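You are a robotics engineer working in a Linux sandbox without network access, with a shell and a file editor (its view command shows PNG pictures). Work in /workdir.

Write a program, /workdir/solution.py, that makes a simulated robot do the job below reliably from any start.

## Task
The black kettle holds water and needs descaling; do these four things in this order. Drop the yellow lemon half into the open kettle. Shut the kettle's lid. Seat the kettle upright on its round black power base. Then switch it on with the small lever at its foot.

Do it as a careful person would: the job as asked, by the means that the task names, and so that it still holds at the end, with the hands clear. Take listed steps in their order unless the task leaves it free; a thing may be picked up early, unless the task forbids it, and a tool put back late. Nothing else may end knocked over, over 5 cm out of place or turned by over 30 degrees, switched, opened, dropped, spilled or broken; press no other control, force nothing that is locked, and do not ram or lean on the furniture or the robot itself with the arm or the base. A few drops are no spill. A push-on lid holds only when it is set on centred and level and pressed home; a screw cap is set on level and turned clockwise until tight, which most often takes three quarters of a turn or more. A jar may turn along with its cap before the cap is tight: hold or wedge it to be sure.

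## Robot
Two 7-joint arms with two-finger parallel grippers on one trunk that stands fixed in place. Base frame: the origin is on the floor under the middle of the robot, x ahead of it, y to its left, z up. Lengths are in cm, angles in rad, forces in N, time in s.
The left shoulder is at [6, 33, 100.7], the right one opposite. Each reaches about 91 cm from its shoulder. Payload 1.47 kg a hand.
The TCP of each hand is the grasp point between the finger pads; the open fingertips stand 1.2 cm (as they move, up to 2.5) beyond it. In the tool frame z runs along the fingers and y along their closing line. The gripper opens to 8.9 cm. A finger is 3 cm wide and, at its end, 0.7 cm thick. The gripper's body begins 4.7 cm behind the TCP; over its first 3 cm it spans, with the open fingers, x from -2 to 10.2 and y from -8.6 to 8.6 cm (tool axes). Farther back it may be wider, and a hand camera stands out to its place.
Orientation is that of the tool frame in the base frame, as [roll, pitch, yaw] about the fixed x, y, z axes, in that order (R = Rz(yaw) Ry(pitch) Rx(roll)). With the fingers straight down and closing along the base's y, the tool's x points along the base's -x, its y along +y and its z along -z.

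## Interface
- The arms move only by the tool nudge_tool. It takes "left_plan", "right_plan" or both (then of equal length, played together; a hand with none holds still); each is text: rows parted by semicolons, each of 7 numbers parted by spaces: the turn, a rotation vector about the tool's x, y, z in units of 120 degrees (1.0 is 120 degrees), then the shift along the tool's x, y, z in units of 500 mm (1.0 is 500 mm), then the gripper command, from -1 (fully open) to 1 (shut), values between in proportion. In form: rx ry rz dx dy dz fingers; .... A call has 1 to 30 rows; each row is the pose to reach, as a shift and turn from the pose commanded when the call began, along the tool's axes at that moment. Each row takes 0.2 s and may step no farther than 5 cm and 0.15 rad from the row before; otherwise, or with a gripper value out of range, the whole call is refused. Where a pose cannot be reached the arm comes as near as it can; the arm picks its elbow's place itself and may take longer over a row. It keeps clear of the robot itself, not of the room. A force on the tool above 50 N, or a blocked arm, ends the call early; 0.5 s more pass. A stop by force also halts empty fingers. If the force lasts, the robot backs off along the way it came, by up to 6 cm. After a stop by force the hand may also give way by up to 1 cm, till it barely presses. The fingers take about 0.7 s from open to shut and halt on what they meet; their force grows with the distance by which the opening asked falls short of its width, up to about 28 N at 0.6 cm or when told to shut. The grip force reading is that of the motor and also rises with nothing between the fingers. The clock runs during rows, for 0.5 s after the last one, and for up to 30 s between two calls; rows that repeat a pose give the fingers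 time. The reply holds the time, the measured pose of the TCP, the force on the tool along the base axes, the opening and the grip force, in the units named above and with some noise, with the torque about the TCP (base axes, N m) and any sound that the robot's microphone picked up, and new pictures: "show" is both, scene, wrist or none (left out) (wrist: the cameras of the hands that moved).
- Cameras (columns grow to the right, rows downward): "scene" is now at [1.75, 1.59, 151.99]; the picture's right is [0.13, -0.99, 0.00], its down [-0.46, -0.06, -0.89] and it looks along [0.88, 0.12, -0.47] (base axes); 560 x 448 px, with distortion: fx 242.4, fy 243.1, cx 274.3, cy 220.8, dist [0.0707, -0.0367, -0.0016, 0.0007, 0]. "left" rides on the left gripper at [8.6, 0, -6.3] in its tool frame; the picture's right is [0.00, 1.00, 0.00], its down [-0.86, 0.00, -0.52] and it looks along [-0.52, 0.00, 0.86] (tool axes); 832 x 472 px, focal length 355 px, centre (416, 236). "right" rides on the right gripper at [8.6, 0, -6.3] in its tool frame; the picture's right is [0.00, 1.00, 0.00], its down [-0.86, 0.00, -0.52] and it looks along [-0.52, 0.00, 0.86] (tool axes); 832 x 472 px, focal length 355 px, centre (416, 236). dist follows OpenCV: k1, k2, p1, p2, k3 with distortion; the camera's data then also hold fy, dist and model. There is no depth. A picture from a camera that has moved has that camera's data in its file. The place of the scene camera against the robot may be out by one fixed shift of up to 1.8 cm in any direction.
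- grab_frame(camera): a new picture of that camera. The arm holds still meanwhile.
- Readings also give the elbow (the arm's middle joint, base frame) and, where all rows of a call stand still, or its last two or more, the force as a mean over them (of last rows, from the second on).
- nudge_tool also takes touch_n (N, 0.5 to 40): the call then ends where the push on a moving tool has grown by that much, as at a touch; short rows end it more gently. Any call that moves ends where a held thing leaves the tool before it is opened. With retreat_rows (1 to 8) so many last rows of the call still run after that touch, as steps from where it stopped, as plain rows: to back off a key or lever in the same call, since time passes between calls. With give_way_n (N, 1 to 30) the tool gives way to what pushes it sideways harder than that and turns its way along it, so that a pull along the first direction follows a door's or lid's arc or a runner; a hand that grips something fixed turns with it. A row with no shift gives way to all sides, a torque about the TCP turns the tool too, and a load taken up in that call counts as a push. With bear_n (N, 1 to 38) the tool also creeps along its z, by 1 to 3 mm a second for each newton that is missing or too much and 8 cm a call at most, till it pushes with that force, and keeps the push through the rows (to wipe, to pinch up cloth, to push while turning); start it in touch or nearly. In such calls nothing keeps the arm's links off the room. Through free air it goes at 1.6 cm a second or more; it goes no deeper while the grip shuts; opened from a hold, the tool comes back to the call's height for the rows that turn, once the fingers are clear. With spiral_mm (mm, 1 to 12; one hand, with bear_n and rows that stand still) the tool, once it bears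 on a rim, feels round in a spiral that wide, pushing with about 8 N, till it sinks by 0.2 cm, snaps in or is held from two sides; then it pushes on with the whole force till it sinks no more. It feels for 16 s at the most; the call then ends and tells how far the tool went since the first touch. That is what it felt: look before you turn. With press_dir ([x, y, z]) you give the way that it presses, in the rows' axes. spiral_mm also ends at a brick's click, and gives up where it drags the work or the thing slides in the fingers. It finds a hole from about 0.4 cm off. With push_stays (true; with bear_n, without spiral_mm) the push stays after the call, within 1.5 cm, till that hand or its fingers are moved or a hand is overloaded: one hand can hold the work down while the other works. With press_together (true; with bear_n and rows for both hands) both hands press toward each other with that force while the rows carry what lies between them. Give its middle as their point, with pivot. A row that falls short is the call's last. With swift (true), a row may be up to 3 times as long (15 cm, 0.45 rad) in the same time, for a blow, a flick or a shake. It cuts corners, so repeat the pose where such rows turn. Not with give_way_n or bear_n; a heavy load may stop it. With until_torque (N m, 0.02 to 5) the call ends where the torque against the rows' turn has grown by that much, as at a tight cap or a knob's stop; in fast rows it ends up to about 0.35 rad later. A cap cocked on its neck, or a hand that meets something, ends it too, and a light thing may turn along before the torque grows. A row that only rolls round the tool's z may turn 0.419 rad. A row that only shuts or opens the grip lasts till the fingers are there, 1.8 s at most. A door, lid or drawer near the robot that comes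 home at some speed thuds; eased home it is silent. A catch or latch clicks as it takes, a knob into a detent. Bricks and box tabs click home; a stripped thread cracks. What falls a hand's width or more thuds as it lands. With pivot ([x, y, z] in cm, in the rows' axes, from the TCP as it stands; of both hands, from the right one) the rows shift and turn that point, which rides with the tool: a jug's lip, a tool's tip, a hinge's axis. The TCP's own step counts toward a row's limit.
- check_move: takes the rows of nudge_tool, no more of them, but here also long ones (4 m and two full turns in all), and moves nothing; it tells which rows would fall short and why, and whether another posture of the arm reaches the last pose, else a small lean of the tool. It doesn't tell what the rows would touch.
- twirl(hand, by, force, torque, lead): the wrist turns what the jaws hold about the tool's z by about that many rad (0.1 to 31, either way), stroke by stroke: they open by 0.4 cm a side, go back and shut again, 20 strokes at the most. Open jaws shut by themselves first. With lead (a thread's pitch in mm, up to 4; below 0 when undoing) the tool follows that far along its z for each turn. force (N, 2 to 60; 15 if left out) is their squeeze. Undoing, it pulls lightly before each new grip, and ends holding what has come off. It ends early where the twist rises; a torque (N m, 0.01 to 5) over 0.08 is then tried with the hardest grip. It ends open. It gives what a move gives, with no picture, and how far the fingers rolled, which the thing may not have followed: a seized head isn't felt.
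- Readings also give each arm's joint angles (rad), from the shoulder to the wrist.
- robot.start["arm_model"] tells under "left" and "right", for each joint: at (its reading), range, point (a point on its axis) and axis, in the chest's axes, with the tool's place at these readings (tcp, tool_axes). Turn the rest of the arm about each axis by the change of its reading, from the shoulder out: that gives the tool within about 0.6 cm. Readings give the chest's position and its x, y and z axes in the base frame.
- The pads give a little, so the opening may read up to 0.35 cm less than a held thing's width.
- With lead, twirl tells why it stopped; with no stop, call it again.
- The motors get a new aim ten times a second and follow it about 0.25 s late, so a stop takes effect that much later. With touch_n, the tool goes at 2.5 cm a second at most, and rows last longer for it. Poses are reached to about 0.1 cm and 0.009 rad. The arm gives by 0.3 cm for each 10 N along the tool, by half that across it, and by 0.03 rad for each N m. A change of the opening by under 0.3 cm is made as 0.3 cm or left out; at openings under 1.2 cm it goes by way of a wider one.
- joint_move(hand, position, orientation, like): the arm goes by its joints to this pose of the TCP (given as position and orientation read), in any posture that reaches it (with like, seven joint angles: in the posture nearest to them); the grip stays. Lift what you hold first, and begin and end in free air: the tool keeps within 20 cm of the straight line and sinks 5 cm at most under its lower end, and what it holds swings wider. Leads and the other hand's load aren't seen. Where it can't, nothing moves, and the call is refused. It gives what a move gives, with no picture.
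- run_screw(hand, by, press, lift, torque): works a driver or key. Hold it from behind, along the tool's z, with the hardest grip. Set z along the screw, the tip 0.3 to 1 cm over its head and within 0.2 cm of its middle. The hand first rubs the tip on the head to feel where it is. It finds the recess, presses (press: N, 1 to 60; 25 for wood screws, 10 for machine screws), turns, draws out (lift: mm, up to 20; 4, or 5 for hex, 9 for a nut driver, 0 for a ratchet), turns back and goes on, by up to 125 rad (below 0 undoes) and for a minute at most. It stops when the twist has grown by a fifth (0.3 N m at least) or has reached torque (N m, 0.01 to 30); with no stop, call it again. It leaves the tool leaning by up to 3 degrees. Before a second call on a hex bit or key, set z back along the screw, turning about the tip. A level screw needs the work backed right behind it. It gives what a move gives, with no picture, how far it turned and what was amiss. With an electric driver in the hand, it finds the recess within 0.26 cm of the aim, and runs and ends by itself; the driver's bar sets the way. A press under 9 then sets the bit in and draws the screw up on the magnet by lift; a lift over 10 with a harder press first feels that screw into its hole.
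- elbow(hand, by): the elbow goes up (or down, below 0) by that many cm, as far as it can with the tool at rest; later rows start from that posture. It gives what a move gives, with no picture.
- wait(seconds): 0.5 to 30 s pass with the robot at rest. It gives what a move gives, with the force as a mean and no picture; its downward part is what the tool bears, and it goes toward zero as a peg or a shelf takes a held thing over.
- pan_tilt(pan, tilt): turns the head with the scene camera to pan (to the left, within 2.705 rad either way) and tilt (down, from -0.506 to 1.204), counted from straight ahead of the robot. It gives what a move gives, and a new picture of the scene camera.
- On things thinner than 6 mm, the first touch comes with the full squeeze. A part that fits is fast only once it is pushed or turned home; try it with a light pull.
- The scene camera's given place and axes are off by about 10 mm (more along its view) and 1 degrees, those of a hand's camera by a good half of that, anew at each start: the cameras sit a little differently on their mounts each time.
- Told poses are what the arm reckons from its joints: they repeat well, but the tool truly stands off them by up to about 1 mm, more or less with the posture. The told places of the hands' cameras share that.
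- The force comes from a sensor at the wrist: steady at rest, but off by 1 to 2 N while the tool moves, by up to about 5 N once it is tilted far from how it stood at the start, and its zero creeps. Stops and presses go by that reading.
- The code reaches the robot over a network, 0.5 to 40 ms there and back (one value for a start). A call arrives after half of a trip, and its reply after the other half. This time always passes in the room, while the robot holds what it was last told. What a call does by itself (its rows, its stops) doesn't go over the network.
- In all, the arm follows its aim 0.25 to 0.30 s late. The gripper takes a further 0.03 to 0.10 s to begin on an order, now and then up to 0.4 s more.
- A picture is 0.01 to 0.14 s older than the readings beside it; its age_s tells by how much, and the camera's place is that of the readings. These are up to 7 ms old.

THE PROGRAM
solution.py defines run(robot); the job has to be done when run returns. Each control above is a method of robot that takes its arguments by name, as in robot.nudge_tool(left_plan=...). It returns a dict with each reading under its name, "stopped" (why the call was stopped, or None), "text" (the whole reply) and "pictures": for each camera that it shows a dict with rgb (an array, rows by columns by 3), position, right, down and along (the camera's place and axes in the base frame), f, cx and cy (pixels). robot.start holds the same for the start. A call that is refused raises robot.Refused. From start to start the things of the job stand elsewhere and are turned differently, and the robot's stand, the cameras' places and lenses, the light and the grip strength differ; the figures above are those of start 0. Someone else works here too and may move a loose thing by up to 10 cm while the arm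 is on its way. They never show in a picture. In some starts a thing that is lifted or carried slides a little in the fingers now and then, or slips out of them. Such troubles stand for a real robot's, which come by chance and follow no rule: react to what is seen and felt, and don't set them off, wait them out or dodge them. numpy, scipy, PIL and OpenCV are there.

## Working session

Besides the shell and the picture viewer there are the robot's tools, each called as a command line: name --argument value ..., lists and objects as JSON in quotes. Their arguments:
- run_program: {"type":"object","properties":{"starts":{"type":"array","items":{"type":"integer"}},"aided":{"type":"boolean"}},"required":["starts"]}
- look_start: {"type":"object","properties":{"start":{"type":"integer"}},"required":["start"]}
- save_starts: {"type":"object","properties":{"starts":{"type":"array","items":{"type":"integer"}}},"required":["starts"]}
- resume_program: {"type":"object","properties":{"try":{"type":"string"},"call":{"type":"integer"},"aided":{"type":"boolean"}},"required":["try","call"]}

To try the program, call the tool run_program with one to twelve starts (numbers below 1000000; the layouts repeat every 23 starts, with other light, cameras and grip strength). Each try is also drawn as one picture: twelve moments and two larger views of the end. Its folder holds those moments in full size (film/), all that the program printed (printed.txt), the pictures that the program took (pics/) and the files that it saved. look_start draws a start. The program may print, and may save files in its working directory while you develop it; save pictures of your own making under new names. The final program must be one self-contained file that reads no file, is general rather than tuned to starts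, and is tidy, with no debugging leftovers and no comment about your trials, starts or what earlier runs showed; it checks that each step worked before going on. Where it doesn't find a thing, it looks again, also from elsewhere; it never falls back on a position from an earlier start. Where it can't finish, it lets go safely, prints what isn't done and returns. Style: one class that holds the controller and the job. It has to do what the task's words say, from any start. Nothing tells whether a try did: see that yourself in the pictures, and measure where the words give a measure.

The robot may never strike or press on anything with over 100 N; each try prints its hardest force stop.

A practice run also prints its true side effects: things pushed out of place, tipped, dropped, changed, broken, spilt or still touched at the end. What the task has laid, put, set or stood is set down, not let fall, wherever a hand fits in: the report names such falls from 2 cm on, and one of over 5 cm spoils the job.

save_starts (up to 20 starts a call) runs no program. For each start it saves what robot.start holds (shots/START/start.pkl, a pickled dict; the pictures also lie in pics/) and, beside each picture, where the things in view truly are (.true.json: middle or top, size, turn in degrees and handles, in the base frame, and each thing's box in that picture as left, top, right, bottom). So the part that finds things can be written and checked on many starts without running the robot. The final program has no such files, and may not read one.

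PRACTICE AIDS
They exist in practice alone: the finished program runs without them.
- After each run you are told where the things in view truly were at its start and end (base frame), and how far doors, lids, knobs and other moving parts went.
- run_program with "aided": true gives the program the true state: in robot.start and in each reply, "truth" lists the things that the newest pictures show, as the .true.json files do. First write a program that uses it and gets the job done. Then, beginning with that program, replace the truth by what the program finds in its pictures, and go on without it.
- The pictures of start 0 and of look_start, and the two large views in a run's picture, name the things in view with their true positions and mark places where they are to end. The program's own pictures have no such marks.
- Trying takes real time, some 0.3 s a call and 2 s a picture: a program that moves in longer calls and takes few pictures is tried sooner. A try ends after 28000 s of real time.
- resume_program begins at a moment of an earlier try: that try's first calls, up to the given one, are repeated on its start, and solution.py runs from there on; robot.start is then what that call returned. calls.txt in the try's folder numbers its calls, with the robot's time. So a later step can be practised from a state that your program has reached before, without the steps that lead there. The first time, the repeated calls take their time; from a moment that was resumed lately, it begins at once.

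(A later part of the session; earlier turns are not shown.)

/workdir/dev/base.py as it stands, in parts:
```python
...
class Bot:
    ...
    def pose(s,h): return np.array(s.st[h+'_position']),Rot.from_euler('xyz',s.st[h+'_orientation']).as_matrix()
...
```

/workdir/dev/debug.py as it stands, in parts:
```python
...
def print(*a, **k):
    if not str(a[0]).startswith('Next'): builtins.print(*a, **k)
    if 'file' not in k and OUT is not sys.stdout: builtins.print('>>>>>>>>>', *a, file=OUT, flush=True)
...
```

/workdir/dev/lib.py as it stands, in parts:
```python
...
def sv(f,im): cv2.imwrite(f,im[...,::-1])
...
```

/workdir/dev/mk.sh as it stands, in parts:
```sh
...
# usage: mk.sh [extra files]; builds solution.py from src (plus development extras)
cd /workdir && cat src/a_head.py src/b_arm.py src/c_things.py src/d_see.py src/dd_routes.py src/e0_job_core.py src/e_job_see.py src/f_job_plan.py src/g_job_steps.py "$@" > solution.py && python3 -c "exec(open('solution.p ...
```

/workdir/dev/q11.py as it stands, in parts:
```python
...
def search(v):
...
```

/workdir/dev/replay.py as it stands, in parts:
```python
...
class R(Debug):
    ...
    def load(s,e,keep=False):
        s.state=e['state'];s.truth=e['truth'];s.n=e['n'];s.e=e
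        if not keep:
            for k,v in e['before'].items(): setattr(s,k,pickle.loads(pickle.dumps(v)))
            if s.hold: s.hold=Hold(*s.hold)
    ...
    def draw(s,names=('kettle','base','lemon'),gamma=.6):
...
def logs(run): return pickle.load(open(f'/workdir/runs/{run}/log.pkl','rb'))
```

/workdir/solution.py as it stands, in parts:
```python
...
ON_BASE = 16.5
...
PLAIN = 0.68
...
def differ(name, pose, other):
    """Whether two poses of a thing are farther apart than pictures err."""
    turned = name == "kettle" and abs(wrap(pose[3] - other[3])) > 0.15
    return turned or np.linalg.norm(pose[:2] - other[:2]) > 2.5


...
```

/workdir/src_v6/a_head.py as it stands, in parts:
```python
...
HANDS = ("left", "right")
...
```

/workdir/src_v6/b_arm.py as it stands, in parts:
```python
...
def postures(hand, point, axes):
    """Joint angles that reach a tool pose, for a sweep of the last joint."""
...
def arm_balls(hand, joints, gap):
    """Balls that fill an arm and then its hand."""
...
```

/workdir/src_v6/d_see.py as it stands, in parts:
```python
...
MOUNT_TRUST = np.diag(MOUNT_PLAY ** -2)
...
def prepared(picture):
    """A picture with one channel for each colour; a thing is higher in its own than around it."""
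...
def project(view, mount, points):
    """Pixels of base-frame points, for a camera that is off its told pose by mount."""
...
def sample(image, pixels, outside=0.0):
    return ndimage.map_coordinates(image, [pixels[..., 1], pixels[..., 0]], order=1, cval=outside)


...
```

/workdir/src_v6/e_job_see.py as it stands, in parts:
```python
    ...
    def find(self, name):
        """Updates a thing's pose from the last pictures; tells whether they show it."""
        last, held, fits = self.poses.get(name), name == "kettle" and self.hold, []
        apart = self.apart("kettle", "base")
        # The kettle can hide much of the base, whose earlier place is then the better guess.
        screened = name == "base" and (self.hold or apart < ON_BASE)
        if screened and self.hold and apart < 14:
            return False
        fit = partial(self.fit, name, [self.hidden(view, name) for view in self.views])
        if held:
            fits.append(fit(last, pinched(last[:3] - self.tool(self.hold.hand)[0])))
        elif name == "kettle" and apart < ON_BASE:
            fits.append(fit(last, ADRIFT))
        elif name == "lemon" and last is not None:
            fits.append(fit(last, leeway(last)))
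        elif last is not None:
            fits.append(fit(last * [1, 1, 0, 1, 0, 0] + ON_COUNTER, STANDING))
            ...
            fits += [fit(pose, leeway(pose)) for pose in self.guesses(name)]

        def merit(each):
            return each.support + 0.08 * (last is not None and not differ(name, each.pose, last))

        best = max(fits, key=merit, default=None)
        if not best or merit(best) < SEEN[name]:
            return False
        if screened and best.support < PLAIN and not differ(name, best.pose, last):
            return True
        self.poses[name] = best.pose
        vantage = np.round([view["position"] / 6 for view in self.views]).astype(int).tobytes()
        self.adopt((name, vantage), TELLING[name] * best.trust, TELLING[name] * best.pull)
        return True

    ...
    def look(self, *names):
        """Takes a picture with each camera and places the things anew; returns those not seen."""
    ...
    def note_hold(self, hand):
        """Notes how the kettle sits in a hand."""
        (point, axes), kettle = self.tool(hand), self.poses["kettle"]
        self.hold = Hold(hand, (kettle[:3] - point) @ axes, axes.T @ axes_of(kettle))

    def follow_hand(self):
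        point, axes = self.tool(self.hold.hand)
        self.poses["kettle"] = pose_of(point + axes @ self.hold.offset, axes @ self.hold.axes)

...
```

```bash
cd /workdir; cp dev/final_v6.py solution.py; md5sum solution.py; cat runs/054_start290/trace.txt | cut -c1-170; diff <(cut -d' ' -f4 runs/054_start290/calls.txt) <(cut -d' ' -f4 runs/053_start290/calls.txt) | head -20
```

```text
133d1bbd1e858fb46462de207f9af379  solution.py
 11    11 look  K85/81(0.2 0.1 z-0.0 y0 t0.0/0) B78/35(0.1 0.0) C57[ 47.92 -20.26  90.99   0.01] K86(0.1 0.2 z-0.0 y1 t0.0/0) B78(0.0 0.0) C57/57[ 47.9  -20.27  90.99   0
 11    11 lid 0.85
>>>>>>>>> Next: drop the lemon into the kettle.
 11    11 == approach take_route left 0.2 [0.27 0.46 0.89 0.1  0.69 0.56]
 16    21 look  K86(0.2 0.2 z-0.0 y-0 t0.0/0) B84(-0.1 0.0) L72T0/0(-0.0 0.2)
 20    24 look  K85(0.1 0.3 z-0.0 y-0 t0.0/0) B81(-0.1 0.0) L68/67T0/0(-0.0 0.2)
 22    30 grip 3.7 5.16 [-0.3, -0.5, -0.3] [-0.08, -0.13, 0.0]
 24    33 == approach drop_route left 0.7 [0.45 0.24 0.88 0.31 0.39 0.89]
 29    37 look  K87(0.1 0.2 z0.0 y-0 t0.0/0) B86(0.1 0.1)
 33    40 look  K84(0.1 0.2 z0.0 y-0 t0.0/0) B75(0.0 -0.1)
 37    44 look  K85(0.1 0.2 z-0.0 y-0 t0.0/0) B53/52(0.0 -0.1)
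 38    46 heard: thud
 42    48 look  K85(0.1 0.2 z-0.0 y-0 t0.0/0) B50/19(-0.0 -0.1)
 42    48 inside True
 53    62 look  K86(0.1 0.0 z0.0 y0 t0.0/0) B81(0.0 0.1)
 53    62 lid 0.87
>>>>>>>>> Next: shut the lid.
 53    62 == approach shift_routehandle_hold() right 7.9 [0.57 1.   0.85 0.2  0.63 0.75]
 60    80 look  K83(0.2 -0.0 z0.0 y0 t0.0/0) B81(0.1 0.0)
 64    83 look  K79(0.2 -0.1 z-0.0 y-0 t0.0/0) B82(0.2 0.0)
 67    90 grip 0.0 4.71 [3.0, -4.0, -0.8] [-0.14, -0.95, 0.4]
 72    94 look  K75(-0.2 0.3 z0.1 y0 t2.7/3) B82(0.1 0.0)
 77    97 look  K74(-0.1 -0.2 z0.0 y1 t0.9/1) B81(0.1 0.0)
 83   108 look  K69(-0.5 0.2 z0.1 y2 t0.8/0) B80(0.2 -0.0)
 85   113 STOP stopped in row 13 (right hand): the force on the tool changed by as much as was asked; the [-0.2, 0.4, -2.2] [-0.2, -1.9, -11.0]
 93   121 look  K78(-0.1 -0.2 z-0.0 y0 t0.0/0) B80(0.2 -0.0)
 94   122 STOP stopped in row 2 (right hand): the force on the tool changed by as much as was asked; the  [-0.1, 0.4, -2.3] [-0.5, -2.0, -1.7]
107   141 look  K84(-0.0 -0.0 z0.0 y-0 t0.0/0) B80(0.1 0.0)
107   141 lid 0.89
>>>>>>>>> Next: shut the lid.
107   141 == approach lid_route right 0.9 [0.3  0.02 0.3  0.05 0.85 0.03]
117   157 look  K78(-0.0 -0.0 z0.0 y-0 t0.0/0) B87(0.2 -0.0)
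121   160 look  K78(0.1 -0.1 z0.0 y-1 t0.0/0) B82(0.2 -0.0)
122   164 heard: click
134   178 look  K81(0.0 -0.0 z0.0 y-0 t0.0/0) B80(0.1 0.0)
134   178 lid 0.07
>>>>>>>>> Next: seat the kettle on its base.
134   178 == approach seat_route(None,) left 0.9 [0.83 0.6  0.79 0.42 0.48 0.89]
143   193 look  K78(0.0 0.0 z0.0 y-0 t0.0/0) B38/45MISS
147   195 look  K80(0.0 0.0 z0.0 y-0 t0.0/0) B64/53(0.2 0.1)
149   201 grip 0.0 4.77 [-0.8, -1.2, -1.1] [-1.29, -0.07, -0.23]
154   206 look  K70(0.5 -0.1 z0.1 y-1 t1.4/1) B37/59(0.2 0.1)
159   212 look  K69(0.1 0.1 z0.0 y0 t0.1/1) B49/49(0.2 0.1)
163   220 look  K80(-0.1 -0.0 z0.0 y-0 t0.3/1) BMISS
165   226 STOP stopped in row 14 (left hand): the force on the tool changed by as much as was asked; the  [-1.2, -1.1, -7.7] [1.8, -3.5, -1.8]
171   230 look  K77(0.2 0.3 z-0.0 y0 t1.5/0) B59/59(0.2 0.1)
184   248 look  K78(0.2 -0.1 z0.0 y-1 t0.6/0) B86(0.2 0.1)
184   248 lid 0.07
>>>>>>>>> Next: switch the kettle on.
184   248 == approach lever_route left 0.2 [0.35 0.21 0.11 0.41 0.96 0.73]
191   254 look  K82(0.1 0.1 z-0.0 y-1 t0.1/0) B83(0.0 0.1)
195   257 look  K80(0.0 0.1 z0.0 y-0 t0.4/0) B81(-0.1 0.1)
196   262 heard: click
201   266 look  K80(0.2 0.1 z-0.0 y-1 t0.2/0) B83(0.0 0.1)
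201   266 lamp 168
208   273 look  K79(0.2 -0.1 z0.0 y-1 t0.7/0) B83(0.2 0.1)
208   273 lid 0.07
>>>>>>>>> Done.
208   273 end cpu 44
24a25
> nudge_tool
46a48
> joint_move
57a60
> joint_move
69a73
> nudge_tool
74a79
> nudge_tool
80a86,87
> nudge_tool
> nudge_tool
87a95,99
> joint_move
> joint_move
> joint_move
> joint_move
> joint_move
88a101,104
```

```bash
cd /workdir; cat runs/053_start290/pics/152_left.json; echo; cat runs/053_start290/pics/151_scene.json; echo; cat dev/lib.py | head -20; python3 - <<'EOF'
import pickle
L=pickle.load(open('/workdir/runs/054_start290/log.pkl','rb'))
e=L[-9]; print(e['n'],e['pics'][0].keys(), e['state'].keys())
EOF
```

```text
{"position": [47.45, -14.35, 120.45], "right": [-0.2041, -0.8075, -0.5534], "down": [-0.5881, 0.5531, -0.5901], "along": [0.7826, 0.2051, -0.5879], "f": 355.2, "cx": 416.0, "cy": 236.0, "age_s": 0.038}
{"position": [0.97, 1.85, 150.05], "right": [0.1636, -0.9865, 0.0], "down": [-0.5961, -0.0988, -0.7968], "along": [0.7861, 0.1303, -0.6042], "f": 242.8, "cx": 274.3, "cy": 220.8, "fy": 243.5, "dist": [0.0707, -0.0367, -0.0016, 0.0007, 0], "model": "radial", "age_s": 0.044}
for f in ('a_head','b_arm','c_things','d_see','dd_routes'): exec(open(f'/workdir/src/{f}.py').read())
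import time,pickle,json,glob,sys
np.set_printoptions(precision=2,suppress=True,linewidth=170)
def sv(f,im): cv2.imwrite(f,im[...,::-1])
def robot_mask(view,mount,st):
    m=np.zeros(view['rgb'].shape[:2],np.float32)
    a=np.linspace(0,6.283,12)[:,None]
    for h in HANDS:
        for b in arm_balls(h,np.array(st[h+'_joint angles']),st[h+'_finger_gap']):
            d=b[:3]-view['position']
            if d@view['axes'][:,2]<b[3]+1: continue
            u=unit(np.cross(d,view['axes'][:,1]));v=unit(np.cross(d,u))
            paint(m,project(view,mount,b[:3]+(b[3]*1.1+.4)*(np.cos(a)*u+np.sin(a)*v)))
    return m
def truth_poses(T):
    P={}
    k=T['kettle'];y=math.radians(k['yaw']);l=T['kettle lid'];y=math.atan2(l['axis'][0],-l['axis'][1])+np.pi if abs(wrap(math.atan2(l['axis'][0],-l['axis'][1])-y))>1 else math.atan2(l['axis'][0],-l['axis'][1])
    y0=math.radians(k['yaw']);y=y0+wrap(y-y0)*.5 if abs(wrap(y-y0))<.03 else y0
    P['kettle']=np.array([k['centre'][0]-3.17*math.cos(y),k['centre'][1]-3.17*math.sin(y),k['foot_top_z'][0],y,0,0])
    if 'kettle base' in T: b=T['kettle base'];P['base']=np.array([*(b.get('top') or b['centre'])[:2],91,0,0,0])
154 dict_keys(['position', 'right', 'down', 'along', 'f', 'cx', 'cy', 'fy', 'dist', 'model', 'age_s', 'rgb', 'axes', 'pale yellow', 'mount']) dict_keys(['stopped', 'clock', 'left_position', 'left_orientation', 'left_ft_force', 'left_moment', 'left_finger_gap', 'left_finger_force', 'left_joint angles', 'left_elbow', 'right_position', 'right_orientation', 'right_ft_force', 'right_moment', 'right_finger_gap', 'right_finger_force', 'right_joint angles', 'right_elbow', 'chest position', 'chest axes', 'head pan, tilt', 'truth', 'taken', "left joints allow a turn about the tool's z of", 'left_mean force', 'right_mean force', 'heard', "right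 joints allow a turn about the tool's z of", 'stopped in row 13 (right hand)', 'stopped in row 2 (right hand)'])
```

```bash
cd /workdir; cat > dev/q40.py <<'EOF'
exec(open('/workdir/dev/replay.py').read())
from PIL import Image
P='/workdir/runs/053_start290/pics/'
L=logs('054_start290'); e0=[e for e in L if e['n']==134][0]
def pic(n,c):
    j=json.load(open(P+'%03d_%s.json'%(n,c))); j={k:(np.array(v) if isinstance(v,list) else v) for k,v in j.items()}
    j['rgb']=np.array(Image.open(P+'%03d_%s.png'%(n,c)).convert('RGB')); return j
ref=e0['pics'][1]; st=e0['state']
Rt=Rotation.from_euler('xyz',st['left_orientation']).as_matrix()
Rc=Rt.T@ref['axes']; pc=Rt.T@(ref['position']-np.array(st['left_position']))
t=R(); t.load(e0); t.sights={'all':(t.mount_trust-MOUNT_TRUST,t.mount_trust@t.mounts)}; t.fingers_seen={h:1 for h in HANDS}
t.truth={'kettle base':e0['truth']['kettle base']}
t.say=lambda *a: print(*a)
OUT=sys.stdout
def setup(n,gapl):
    ps=[pic(n,'scene'),pic(n+1,'left'),pic(n+2,'right')]; st={'clock':0}
    for h,p,gap in zip(HANDS,ps[1:],(gapl,8.88)):
        A=np.c_[p['right'],p['down'],p['along']]@Rc.T; U,_,V=np.linalg.svd(A); A=U@V; pt=p['position']-A@pc
        c=postures(h,pt,A); c=c[(c[:,1]>-1)&(c[:,1]<1.8)]; sc=np.zeros(len(c))
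        for q in (ps[0],ps[2] if h=='left' else ps[1]):
            v=prepared(q); b=arm_balls(h,c,gap)[:,:13,:3]
            sc+=sample(-v['black'],project(v,np.zeros(6),b),5.5).sum(1)
        if h=='right' : sc=-np.linalg.norm(c-np.array(e0['state']['right_joint angles']),axis=1)
        st[h+'_joint angles']=c[sc.argmax()]; st[h+'_finger_gap']=gap; st[h+'_position']=pt; st[h+'_orientation']=Rotation.from_matrix(A).as_euler('xyz')
    t.state=st; t.e={'pics':ps}; t.n=n
of=t.fit
def fit(name,*a):
    f=of(name,*a)
    if name=='base': print('     base fit',np.round(f.pose[:2]-[84.5,17.4],1),round(f.support,2))
    return f
t.fit=fit
ims=[]
for n,gap in ((140,8.88),(151,7.4),(155,7.4),(164,4.8),(169,4.8),(174,4.8),(182,7.4),(198,8.88)):
    setup(n,gap)
    if n==164: t.state,s=last,t.state; t.note_hold('left'); t.state=s
    if n==182: t.follow_hand(); t.hold=None
    t.look('kettle'); print('   kettle',t.poses['kettle'],'base',t.poses['base'][:2])
    if n==155:
        last=dict(t.state); A=Rotation.from_euler('xyz',last['left_orientation']).as_matrix(); last['left_position']=last['left_position']+7*A[:,2]
    ims.append(t.draw())
sv('/tmp/a.png',cv2.resize(np.vstack(ims[:4]),None,fx=.75,fy=.75))
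EOF
python3 dev/q40.py 2>&1 | cut -c1-200
```

```text
     base fit [0.1 0. ] 0.8
look  K83[65.36  1.05 91.01 -1.69] B80(0.1 0.0)
   kettle [65.36  1.05 91.01 -1.69 -0.    0.  ] base [84.64 17.44]
     base fit [0.2 0.1] 0.45
     base fit [-45.9 -28.6] 0.27
     base fit [0.2 0.2] 0.45
     base fit [-37.  -46.5] 0.11
look  K76[65.36  1.13 91.03 -1.68] B45/45MISS
   kettle [65.36  1.13 91.03 -1.68 -0.   -0.  ] base [84.64 17.44]
     base fit [0.1 0.1] 0.61
     base fit [0.1 0.1] 0.64
     base fit [-47.7  24.2] 0.32
     base fit [-27.6 -46.1] 0.21
look  K81[65.37  1.12 91.03 -1.68] B61/64(0.1 0.1)
   kettle [65.37  1.12 91.03 -1.68 -0.   -0.  ] base [84.63 17.52]
     base fit [-1.8 -1.4] 0.36
     base fit [-1.8 -1.4] 0.37
     base fit [-45.9 -28.1] 0.27
     base fit [-23.5 -42.8] 0.24
look  K75[65.56  0.64 95.28 -1.69] B36/37MISS
   kettle [65.56  0.64 95.28 -1.69 -0.   -0.02] base [84.63 17.52]
     base fit [0.1 0. ] 0.44
     base fit [-45.9 -27.1] 0.28
     base fit [-21.  -46.1] 0.09
     base fit [-45.9 -16.7] 0.32
look  K74[69.52  4.08 95.23 -1.81] B44/32MISS
   kettle [69.52  4.08 95.23 -1.81 -0.01 -0.01] base [84.63 17.52]
look  K76[82.46 15.86 95.23 -2.14] BMISS
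   kettle [82.46 15.86 95.23 -2.14  0.    0.  ] base [84.63 17.52]
     base fit [-0.1 -0. ] 0.51
     base fit [ -9.3 -45.6] 0.17
     base fit [-45.9 -28.6] 0.26
     base fit [-0.1  0. ] 0.52
look  K74[82.5  16.45 92.9  -2.11] B51/52(0.1 0.1)
   kettle [82.5  16.45 92.9  -2.11 -0.    0.04] base [84.63 17.52]
     base fit [0.1 0. ] 0.85
look  K82[82.33 15.9  93.06 -2.13] B85(0.1 0.0)
   kettle [82.33 15.9  93.06 -2.13 -0.04  0.05] base [84.64 17.43]
```

```bash
cd /workdir; ls -d runs/*/log.pkl | wc -l; ls -d runs/*/log.pkl | sed 's#runs/##;s#/log.pkl##' | tr '\n' ' '; nproc; python3 - <<'EOF'
import re,glob,numpy as np
n=0
for f in sorted(glob.glob('/workdir/runs/0[3-5]*/trace.txt')):
    for l in open(f):
        m=re.search(r' B([\d/]+)\((\S+) (\S+)\)',l)
        if m:
            n+=1
            if np.hypot(float(m[2]),float(m[3]))>0.8: print(f.split('/')[3],l.strip()[:130])
print(n)
EOF
```

```text
170
002_start2 003_start2 004_start2 005_start2 007_start2 008_start3 009_start3 011_start0 011_start1 011_start10 011_start11 011_start2 011_start3 011_start4 011_start5 011_start6 011_start7 011_start8 011_start9 013_start0 013_start2 013_start3 013_start7 015_start0 015_start1 015_start10 015_start11 015_start25 015_start26 015_start4 015_start5 015_start6 015_start7 015_start8 015_start9 017_start10 018_start10 019_start23 019_start24 019_start27 019_start28 019_start29 019_start30 019_start31 019_start32 019_start33 019_start34 019_start48 019_start49 020_start46 020_start50 020_start51 020_start52 020_start54 020_start55 022_start47 022_start53 022_start56 022_start57 022_start71 022_start72 022_start73 022_start74 025_start0 025_start1 025_start2 025_start4 025_start5 026_start46 026_start47 026_start50 026_start54 026_start55 026_start71 026_start75 026_start76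 031_start32 031_start34 031_start47 031_start55 031_start69 031_start77 031_start79 031_start93 032_start100 032_start92 032_start94 032_start95 032_start96 032_start97 032_start98 032_start99 033_start101 033_start102 033_start103 033_start115 033_start117 033_start119 033_start120 033_start47 034_start102 034_start118 034_start122 034_start125 034_start148 034_start171 034_start194 034_start55 035_start102 035_start118 035_start122 035_start47 035_start50 035_start75 038_start15 038_start16 038_start18 038_start21 038_start38 038_start44 039_start16 039_start18 039_start21 039_start30 039_start38 039_start41 039_start61 039_start7 041_start240 041_start245 045_start245 045_start253 045_start256 045_start258 045_start260 045_start263 045_start267 045_start268 045_start269 045_start270 045_start271 045_start274 046_start101 046_start118 046_start148 046_start18 046_start263 046_start267 046_start274 046_start34 046_start41 046_start61 046_start95 046_start99 047_start263 048_start263 049_start263 051_start102 051_start125 051_start148 051_start171 051_start194 051_start217 051_start240 051_start245 051_start263 051_start274 051_start38 051_start61 054_start290 2
031_start79 132   141 look  K73(0.2 0.2 z0.2 y1 t1.2/1) B78(0.9 -0.1)
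031_start79 136   150 look  K74(0.1 -0.0 z0.2 y1 t0.7/0) B63/27(0.9 -0.1)
033_start101 27    34 look  K87(-0.7 0.5 z0.0 y0 t0.0/0) B79(-0.6 0.9) L76T0/0(-1.0 0.8)
033_start102 275   354 look  K22/80(2.6 -0.7 z0.7 y-2 t15.3/16) B77(1.5 0.3)
033_start102 340   433 look  K79(0.2 0.2 z0.0 y-1 t2.8/5) B79(-0.2 -2.6)
033_start102 351   447 look  K81(-0.0 0.5 z0.2 y-1 t3.9/5) B77(-0.2 -2.4)
033_start102 355   449 look  K79(-0.2 0.6 z0.2 y-1 t4.5/5) B69(-0.4 -2.5)
033_start103 12    11 look  K79/51(0.3 0.0 z-0.0 y-0 t0.0/0) B83/31(0.8 -0.1) C52[ 52.96 -25.19  91.    -0.  ] K82(0.2 0.0 z-0.0 y-0 t0.0/0) B8
033_start119 194   245 look  K83(-0.1 0.1 z0.0 y1 t0.0/0) B49/51(-2.1 -0.9)
035_start102 263   330 look  K71(0.4 0.3 z0.1 y1 t2.9/5) B80(-0.3 -3.5)
035_start102 279   352 look  K80(0.1 0.8 z0.3 y0 t4.1/5) B79(-0.3 -3.5)
035_start102 290   367 look  K82(0.2 0.7 z0.3 y-0 t4.4/5) B72(-0.4 -3.5)
035_start102 294   369 look  K79(0.2 0.8 z0.3 y-0 t4.5/5) B66/28(-0.4 -3.5)
039_start41 109   141 look  K88(0.0 -0.3 z-0.0 y-0 t0.0/0) B55/53(-1.5 -0.2)
046_start263 964  1183 look  K84(0.2 -0.7 z-0.1 y-1 t3.3/2) B83(-0.7 -0.9)
046_start263 975  1201 look  K83(0.3 -0.7 z-0.1 y-1 t3.2/2) B82(-0.6 -1.0)
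046_start263 979  1203 look  K79(0.1 -0.6 z-0.1 y-1 t2.5/2) B75(-0.6 -1.1)
046_start263 1151  1419 look  K85(0.1 -0.8 z-0.1 y-1 t3.4/3) B83(-0.5 -0.7)
046_start263 1162  1434 look  K84(0.1 -0.7 z-0.0 y-1 t2.9/3) B82(-0.4 -0.8)
046_start263 1166  1435 look  K79(-0.0 -0.6 z-0.0 y-0 t2.6/3) B66/65(-0.4 -0.8)
046_start263 1206  1478 look  K74(0.3 -0.3 z-0.0 y-0 t1.5/2) B60/59(-0.4 -0.8)
046_start263 1222  1499 look  K84(0.2 -0.7 z-0.1 y-0 t3.2/2) B80(-1.4 -1.2)
046_start263 1233  1513 look  K83(0.2 -0.5 z-0.0 y-0 t2.9/2) B78(-1.4 -1.3)
046_start263 1237  1515 look  K80(0.2 -0.6 z-0.1 y-0 t2.7/2) B67/68(-1.2 -1.5)
046_start274 97   125 look  K82(0.1 0.2 z-0.0 y-1 t0.0/0) B48/41(-0.4 -0.9)
046_start274 114   154 look  K76(0.1 0.0 z0.2 y-2 t0.1/2) B53/53(-0.4 -0.9)
046_start274 127   171 look  K78(0.1 -0.1 z0.4 y-1 t1.7/3) B62/62(-0.4 -0.9)
046_start274 238   311 look  K77(0.1 -0.2 z-0.3 y-2 t0.3/0) B75(0.8 0.1)
051_start102 261   327 look  K68(0.3 0.3 z0.3 y-0 t3.3/5) B72(0.2 -3.8)
051_start102 276   346 look  K82(0.1 0.5 z0.2 y-1 t3.8/5) B79(0.0 -3.7)
051_start102 287   363 look  K81(0.1 0.8 z0.4 y-1 t4.7/5) B82(0.1 -3.8)
051_start102 291   365 look  K78(0.0 0.7 z0.3 y-1 t4.5/5) B56/27(0.1 -3.8)
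051_start125 269   327 look  K79(0.1 -0.1 z0.0 y-0 t0.4/0) B75(-0.8 -0.3)
051_start125 285   348 look  K86(0.1 -0.3 z0.0 y-1 t0.8/0) B84(-0.5 -0.7)
051_start125 293   357 look  K84(-0.0 -0.3 z-0.0 y-1 t1.1/0) B82(-0.7 -0.7)
051_start125 297   360 look  K78(-0.1 -0.2 z0.0 y-1 t0.9/0) B76(-0.8 -0.6)
051_start125 304   370 look  K81(-0.1 -0.3 z-0.0 y-1 t1.1/0) B79(-0.7 -0.7)
051_start125 313   380 look  K84(0.1 -0.3 z0.0 y-1 t0.9/0) B81(-0.5 -0.7)
051_start194 14    15 look  K87/47(0.1 0.7 z-0.0 y0 t0.0/0) B69/19(-0.7 1.4) C54[37.24 -1.73 90.99 -0.78] K87(0.2 0.7 z0.0 y0 t0.0/0) B69(-0.7 
051_start194 566   722 look  K83(0.2 0.1 z0.2 y-1 t1.7/2) B81(-0.7 -0.7)
051_start194 581   746 look  K86(0.3 -0.2 z0.1 y-2 t1.2/2) B85(-0.7 -0.6)
051_start194 587   753 look  K83(0.3 -0.0 z0.1 y-1 t1.5/2) B84(-0.9 -0.6)
051_start194 591   757 look  K84(0.0 0.2 z0.2 y-0 t1.6/2) B82(-0.8 -0.5)
051_start194 598   768 look  K83(0.0 0.2 z0.1 y-0 t1.9/2) B81(-0.9 -0.6)
051_start194 606   776 look  K85(0.4 -0.2 z0.1 y-2 t1.2/2) B83(-0.7 -0.6)
2883
```

```bash
cd /workdir; python3 - <<'EOF'
import re,glob,numpy as np
rows=[]
for f in sorted(glob.glob('/workdir/runs/0[3-5]*/trace.txt')):
    sup=[];first=None
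    for l in open(f):
        if 'approach seat_route' in l: break
        for m in re.finditer(r' B([\d/]+)(\((\S+) (\S+)\)|MISS|\[)',l):
            s=max(int(x) for x in m[1].split('/') if x); e=np.hypot(float(m[3]),float(m[4])) if m[3] else np.nan
            sup.append((s,e))
    if sup:
        pl=[e for s,e in sup if s>=68]
        rows.append((len(pl),len(sup),pl[-1] if pl else np.nan,sup[-1][1],f.split('/')[3],sup[0][0],max(s for s,_ in sup)))
print(len(rows)); 
for r in sorted(rows)[:10]: print(r)
a=np.array([r[2:4] for r in rows]); print(np.nanmean(a,0),np.nanmax(a,0))
print([ (r[4],round(r[2],1),round(r[3],1)) for r in rows if max(r[2],r[3])>0.5])
EOF
```

```text
94
(1, 1, nan, nan, '050_start263', 84, 84)
(2, 4, nan, nan, '048_start263', 59, 88)
(5, 6, np.float64(0.2), np.float64(0.2), '049_start263', 66, 86)
(8, 12, np.float64(0.2), np.float64(0.2), '032_start96', 83, 88)
(9, 12, np.float64(0.282842712474619), np.float64(0.282842712474619), '045_start274', 77, 84)
(9, 12, np.float64(0.282842712474619), np.float64(0.282842712474619), '046_start274', 77, 83)
(9, 12, np.float64(0.282842712474619), np.float64(0.282842712474619), '051_start274', 77, 84)
(9, 12, np.float64(0.3), np.float64(0.3), '035_start50', 82, 85)
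(10, 12, np.float64(0.1), np.float64(0.1), '038_start44', 79, 85)
(10, 12, np.float64(0.223606797749979), np.float64(0.223606797749979), '038_start21', 78, 85)
[0.17228486 0.17228486] [0.41231056 0.41231056]
[]
```

```bash
cd /workdir; python3 - <<'EOF'
p='src/e_job_see.py'
s=open(p).read()
a='''        # The kettle can hide much of the base, whose earlier place is then the better guess.
        screened = name == "base" and (self.hold or apart < ON_BASE)
        if screened and self.hold and apart < 14:
            return False
'''
b='''        if name == "base" and self.hold and apart < 14:
            return False
'''
assert s.count(a)==1; s=s.replace(a,b)
a='''        if screened and best.support < PLAIN and not differ(name, best.pose, last):
            return True
'''
b='''        # The outline of a partly hidden base can mislead; its earlier place is the better guess.
        near = last is not None and np.linalg.norm(best.pose[:2] - last[:2]) < 4
        if name == "base" and near and best.support < PLAIN:
            return True
'''
assert s.count(a)==1; s=s.replace(a,b)
open(p,'w').write(s)
EOF
grep -n "def find" -A 38 src/e_job_see.py; python3 dev/q40.py 2>&1 | grep -v "base fit" | cut -c1-120; dev/mk.sh; awk 'length>100' solution.py; grep -n "screened\|truth\|pickle\|open(" solution.py; cat dev/regress.py | head -40
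```

```text
156:    def find(self, name):
157-        """Updates a thing's pose from the last pictures; tells whether they show it."""
158-        last, held, fits = self.poses.get(name), name == "kettle" and self.hold, []
159-        apart = self.apart("kettle", "base")
160-        if name == "base" and self.hold and apart < 14:
161-            return False
162-        fit = partial(self.fit, name, [self.hidden(view, name) for view in self.views])
163-        if held:
164-            fits.append(fit(last, pinched(last[:3] - self.tool(self.hold.hand)[0])))
165-        elif name == "kettle" and apart < ON_BASE:
166-            fits.append(fit(last, ADRIFT))
167-        elif name == "lemon" and last is not None:
168-            fits.append(fit(last, leeway(last)))
169-        elif last is not None:
170-            fits.append(fit(last * [1, 1, 0, 1, 0, 0] + ON_COUNTER, STANDING))
171-        if not fits or fits[0].support < (SEEN[name] if held else PLAIN):
172-            fits += [fit(pose, leeway(pose)) for pose in self.guesses(name)]
173-
174-        def merit(each):
175-            return each.support + 0.08 * (last is not None and not differ(name, each.pose, last))
176-
177-        best = max(fits, key=merit, default=None)
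178-        if not best or merit(best) < SEEN[name]:
179-            return False
180-        # The outline of a partly hidden base can mislead; its earlier place is the better guess.
181-        near = last is not None and np.linalg.norm(best.pose[:2] - last[:2]) < 4
182-        if name == "base" and near and best.support < PLAIN:
183-            return True
184-        self.poses[name] = best.pose
185-        vantage = np.round([view["position"] / 6 for view in self.views]).astype(int).tobytes()
186-        self.adopt((name, vantage), TELLING[name] * best.trust, TELLING[name] * best.pull)
187-        return True
188-
189-    def apart(self, one, other):
190-        if one in self.poses and other in self.poses:
191-            return np.linalg.norm(self.poses[one][:2] - self.poses[other][:2])
192-        return np.inf
193-
194-    def lid_standing(self):
look  K83[65.36  1.05 91.01 -1.69] B80(0.1 0.0)
   kettle [65.36  1.05 91.01 -1.69 -0.    0.  ] base [84.64 17.44]
look  K76[65.36  1.13 91.03 -1.68] B45/45MISS
   kettle [65.36  1.13 91.03 -1.68 -0.   -0.  ] base [84.64 17.44]
look  K81[65.37  1.12 91.03 -1.68] B61/64(0.1 0.0)
   kettle [65.37  1.12 91.03 -1.68 -0.   -0.  ] base [84.64 17.44]
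look  K75[65.56  0.64 95.28 -1.69] B40/37MISS
   kettle [65.56  0.64 95.28 -1.69 -0.   -0.02] base [84.64 17.44]
look  K74[69.53  4.09 95.23 -1.81] B46/31MISS
   kettle [69.53  4.09 95.23 -1.81 -0.01 -0.01] base [84.64 17.44]
look  K77[82.49 15.93 95.22 -2.13] BMISS
   kettle [82.49 15.93 95.22 -2.13  0.    0.  ] base [84.64 17.44]
look  K75[82.46 16.42 92.9  -2.11] B52/52(0.1 0.0)
   kettle [82.46 16.42 92.9  -2.11 -0.01  0.04] base [84.64 17.44]
look  K83[82.33 15.93 93.07 -2.13] B86(0.1 0.0)
   kettle [82.33 15.93 93.07 -2.13 -0.03  0.05] base [84.63 17.43]
1575 solution.py
# chain replay of logged looks; usage: regress.py tag [patchfile] [runs...]
import os,sys; os.environ['OMP_NUM_THREADS']='1'
exec(open('/workdir/dev/replay.py').read())
cv2.setNumThreads(1)
tag=sys.argv[1]; rest=sys.argv[2:]
for f in [a for a in rest if a.endswith('.py')]: exec(open(f).read())
runs=[a for a in rest if not a.endswith('.py')] or sorted(os.path.basename(p) for p in glob.glob('/workdir/runs/019*')+glob.glob('/workdir/runs/015*'))
def one(run):
    L=logs(run); s=R(); rows=[]; lines=[]
    calls=pickle.load(open(f'/workdir/runs/{run}/calls.pkl','rb'))
    s.say=lambda *a: lines.append(f'{s.n} '+' '.join(map(str,a)))
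    prev=None
    for e in L:
        b=e['before']
        s.load(e,keep=True); s.lid=b['lid']
        if 'lemon' not in b['poses']: s.poses.pop('lemon',None)
        if b['hold'] and not s.hold:
            h=b['hold'][0]
            g=[c for c in calls if prev['n']<c[0]<=e['n'] and c[3][h+'_finger_gap']<prev['state'][h+'_finger_gap']-1.4]
            st=s.state; s.state=g[0][3]; s.note_hold(h); s.state=st
        elif s.hold and not b['hold']:
            h=s.hold.hand
            g=[c for c in calls if prev['n']<c[0]<=e['n']]
            k=next((i for i,c in enumerate(g) if c[3][h+'_finger_gap']>prev['state'][h+'_finger_gap']+1),0)
            st=s.state; s.state=g[max(k-1,0)][3]; s.follow_hand(); s.state=st; s.hold=None
        miss=s.look(*e['names']); s.log=[]
        near=min(np.linalg.norm(np.array(s.state[h+'_position'])-s.poses['lemon'][:3]) for h in HANDS) if 'lemon' in s.poses else 99
        row=dict(run=run,n=e['n'],held=bool(s.hold),names=e['names'],miss=miss,near=near,first=prev is None,apart=s.apart('kettle','base'))
        for n in ('kettle','base','lemon'):
            if n in s.poses and s.true(n) is not None:
                d=s.poses[n]-s.true(n); d[3]=wrap(d[3]); row[n]=d
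        rows.append(row); prev=e
    return rows,lines
if __name__=='__main__':
    from multiprocessing import Pool
    t=time.time()
    with Pool(2) as p: out=p.map(one,runs,1)
    open(f'/tmp/reg_{tag}.txt','w').write('\n'.join(r+' '+l for r,(rows,lines) in zip(runs,out) for l in lines))
    rows=[r for rs,_ in out for r in rs]; pickle.dump(rows,open(f'/tmp/reg_{tag}.pkl','wb'))
    def stat(title,sel,n,k=slice(0,2)):
```

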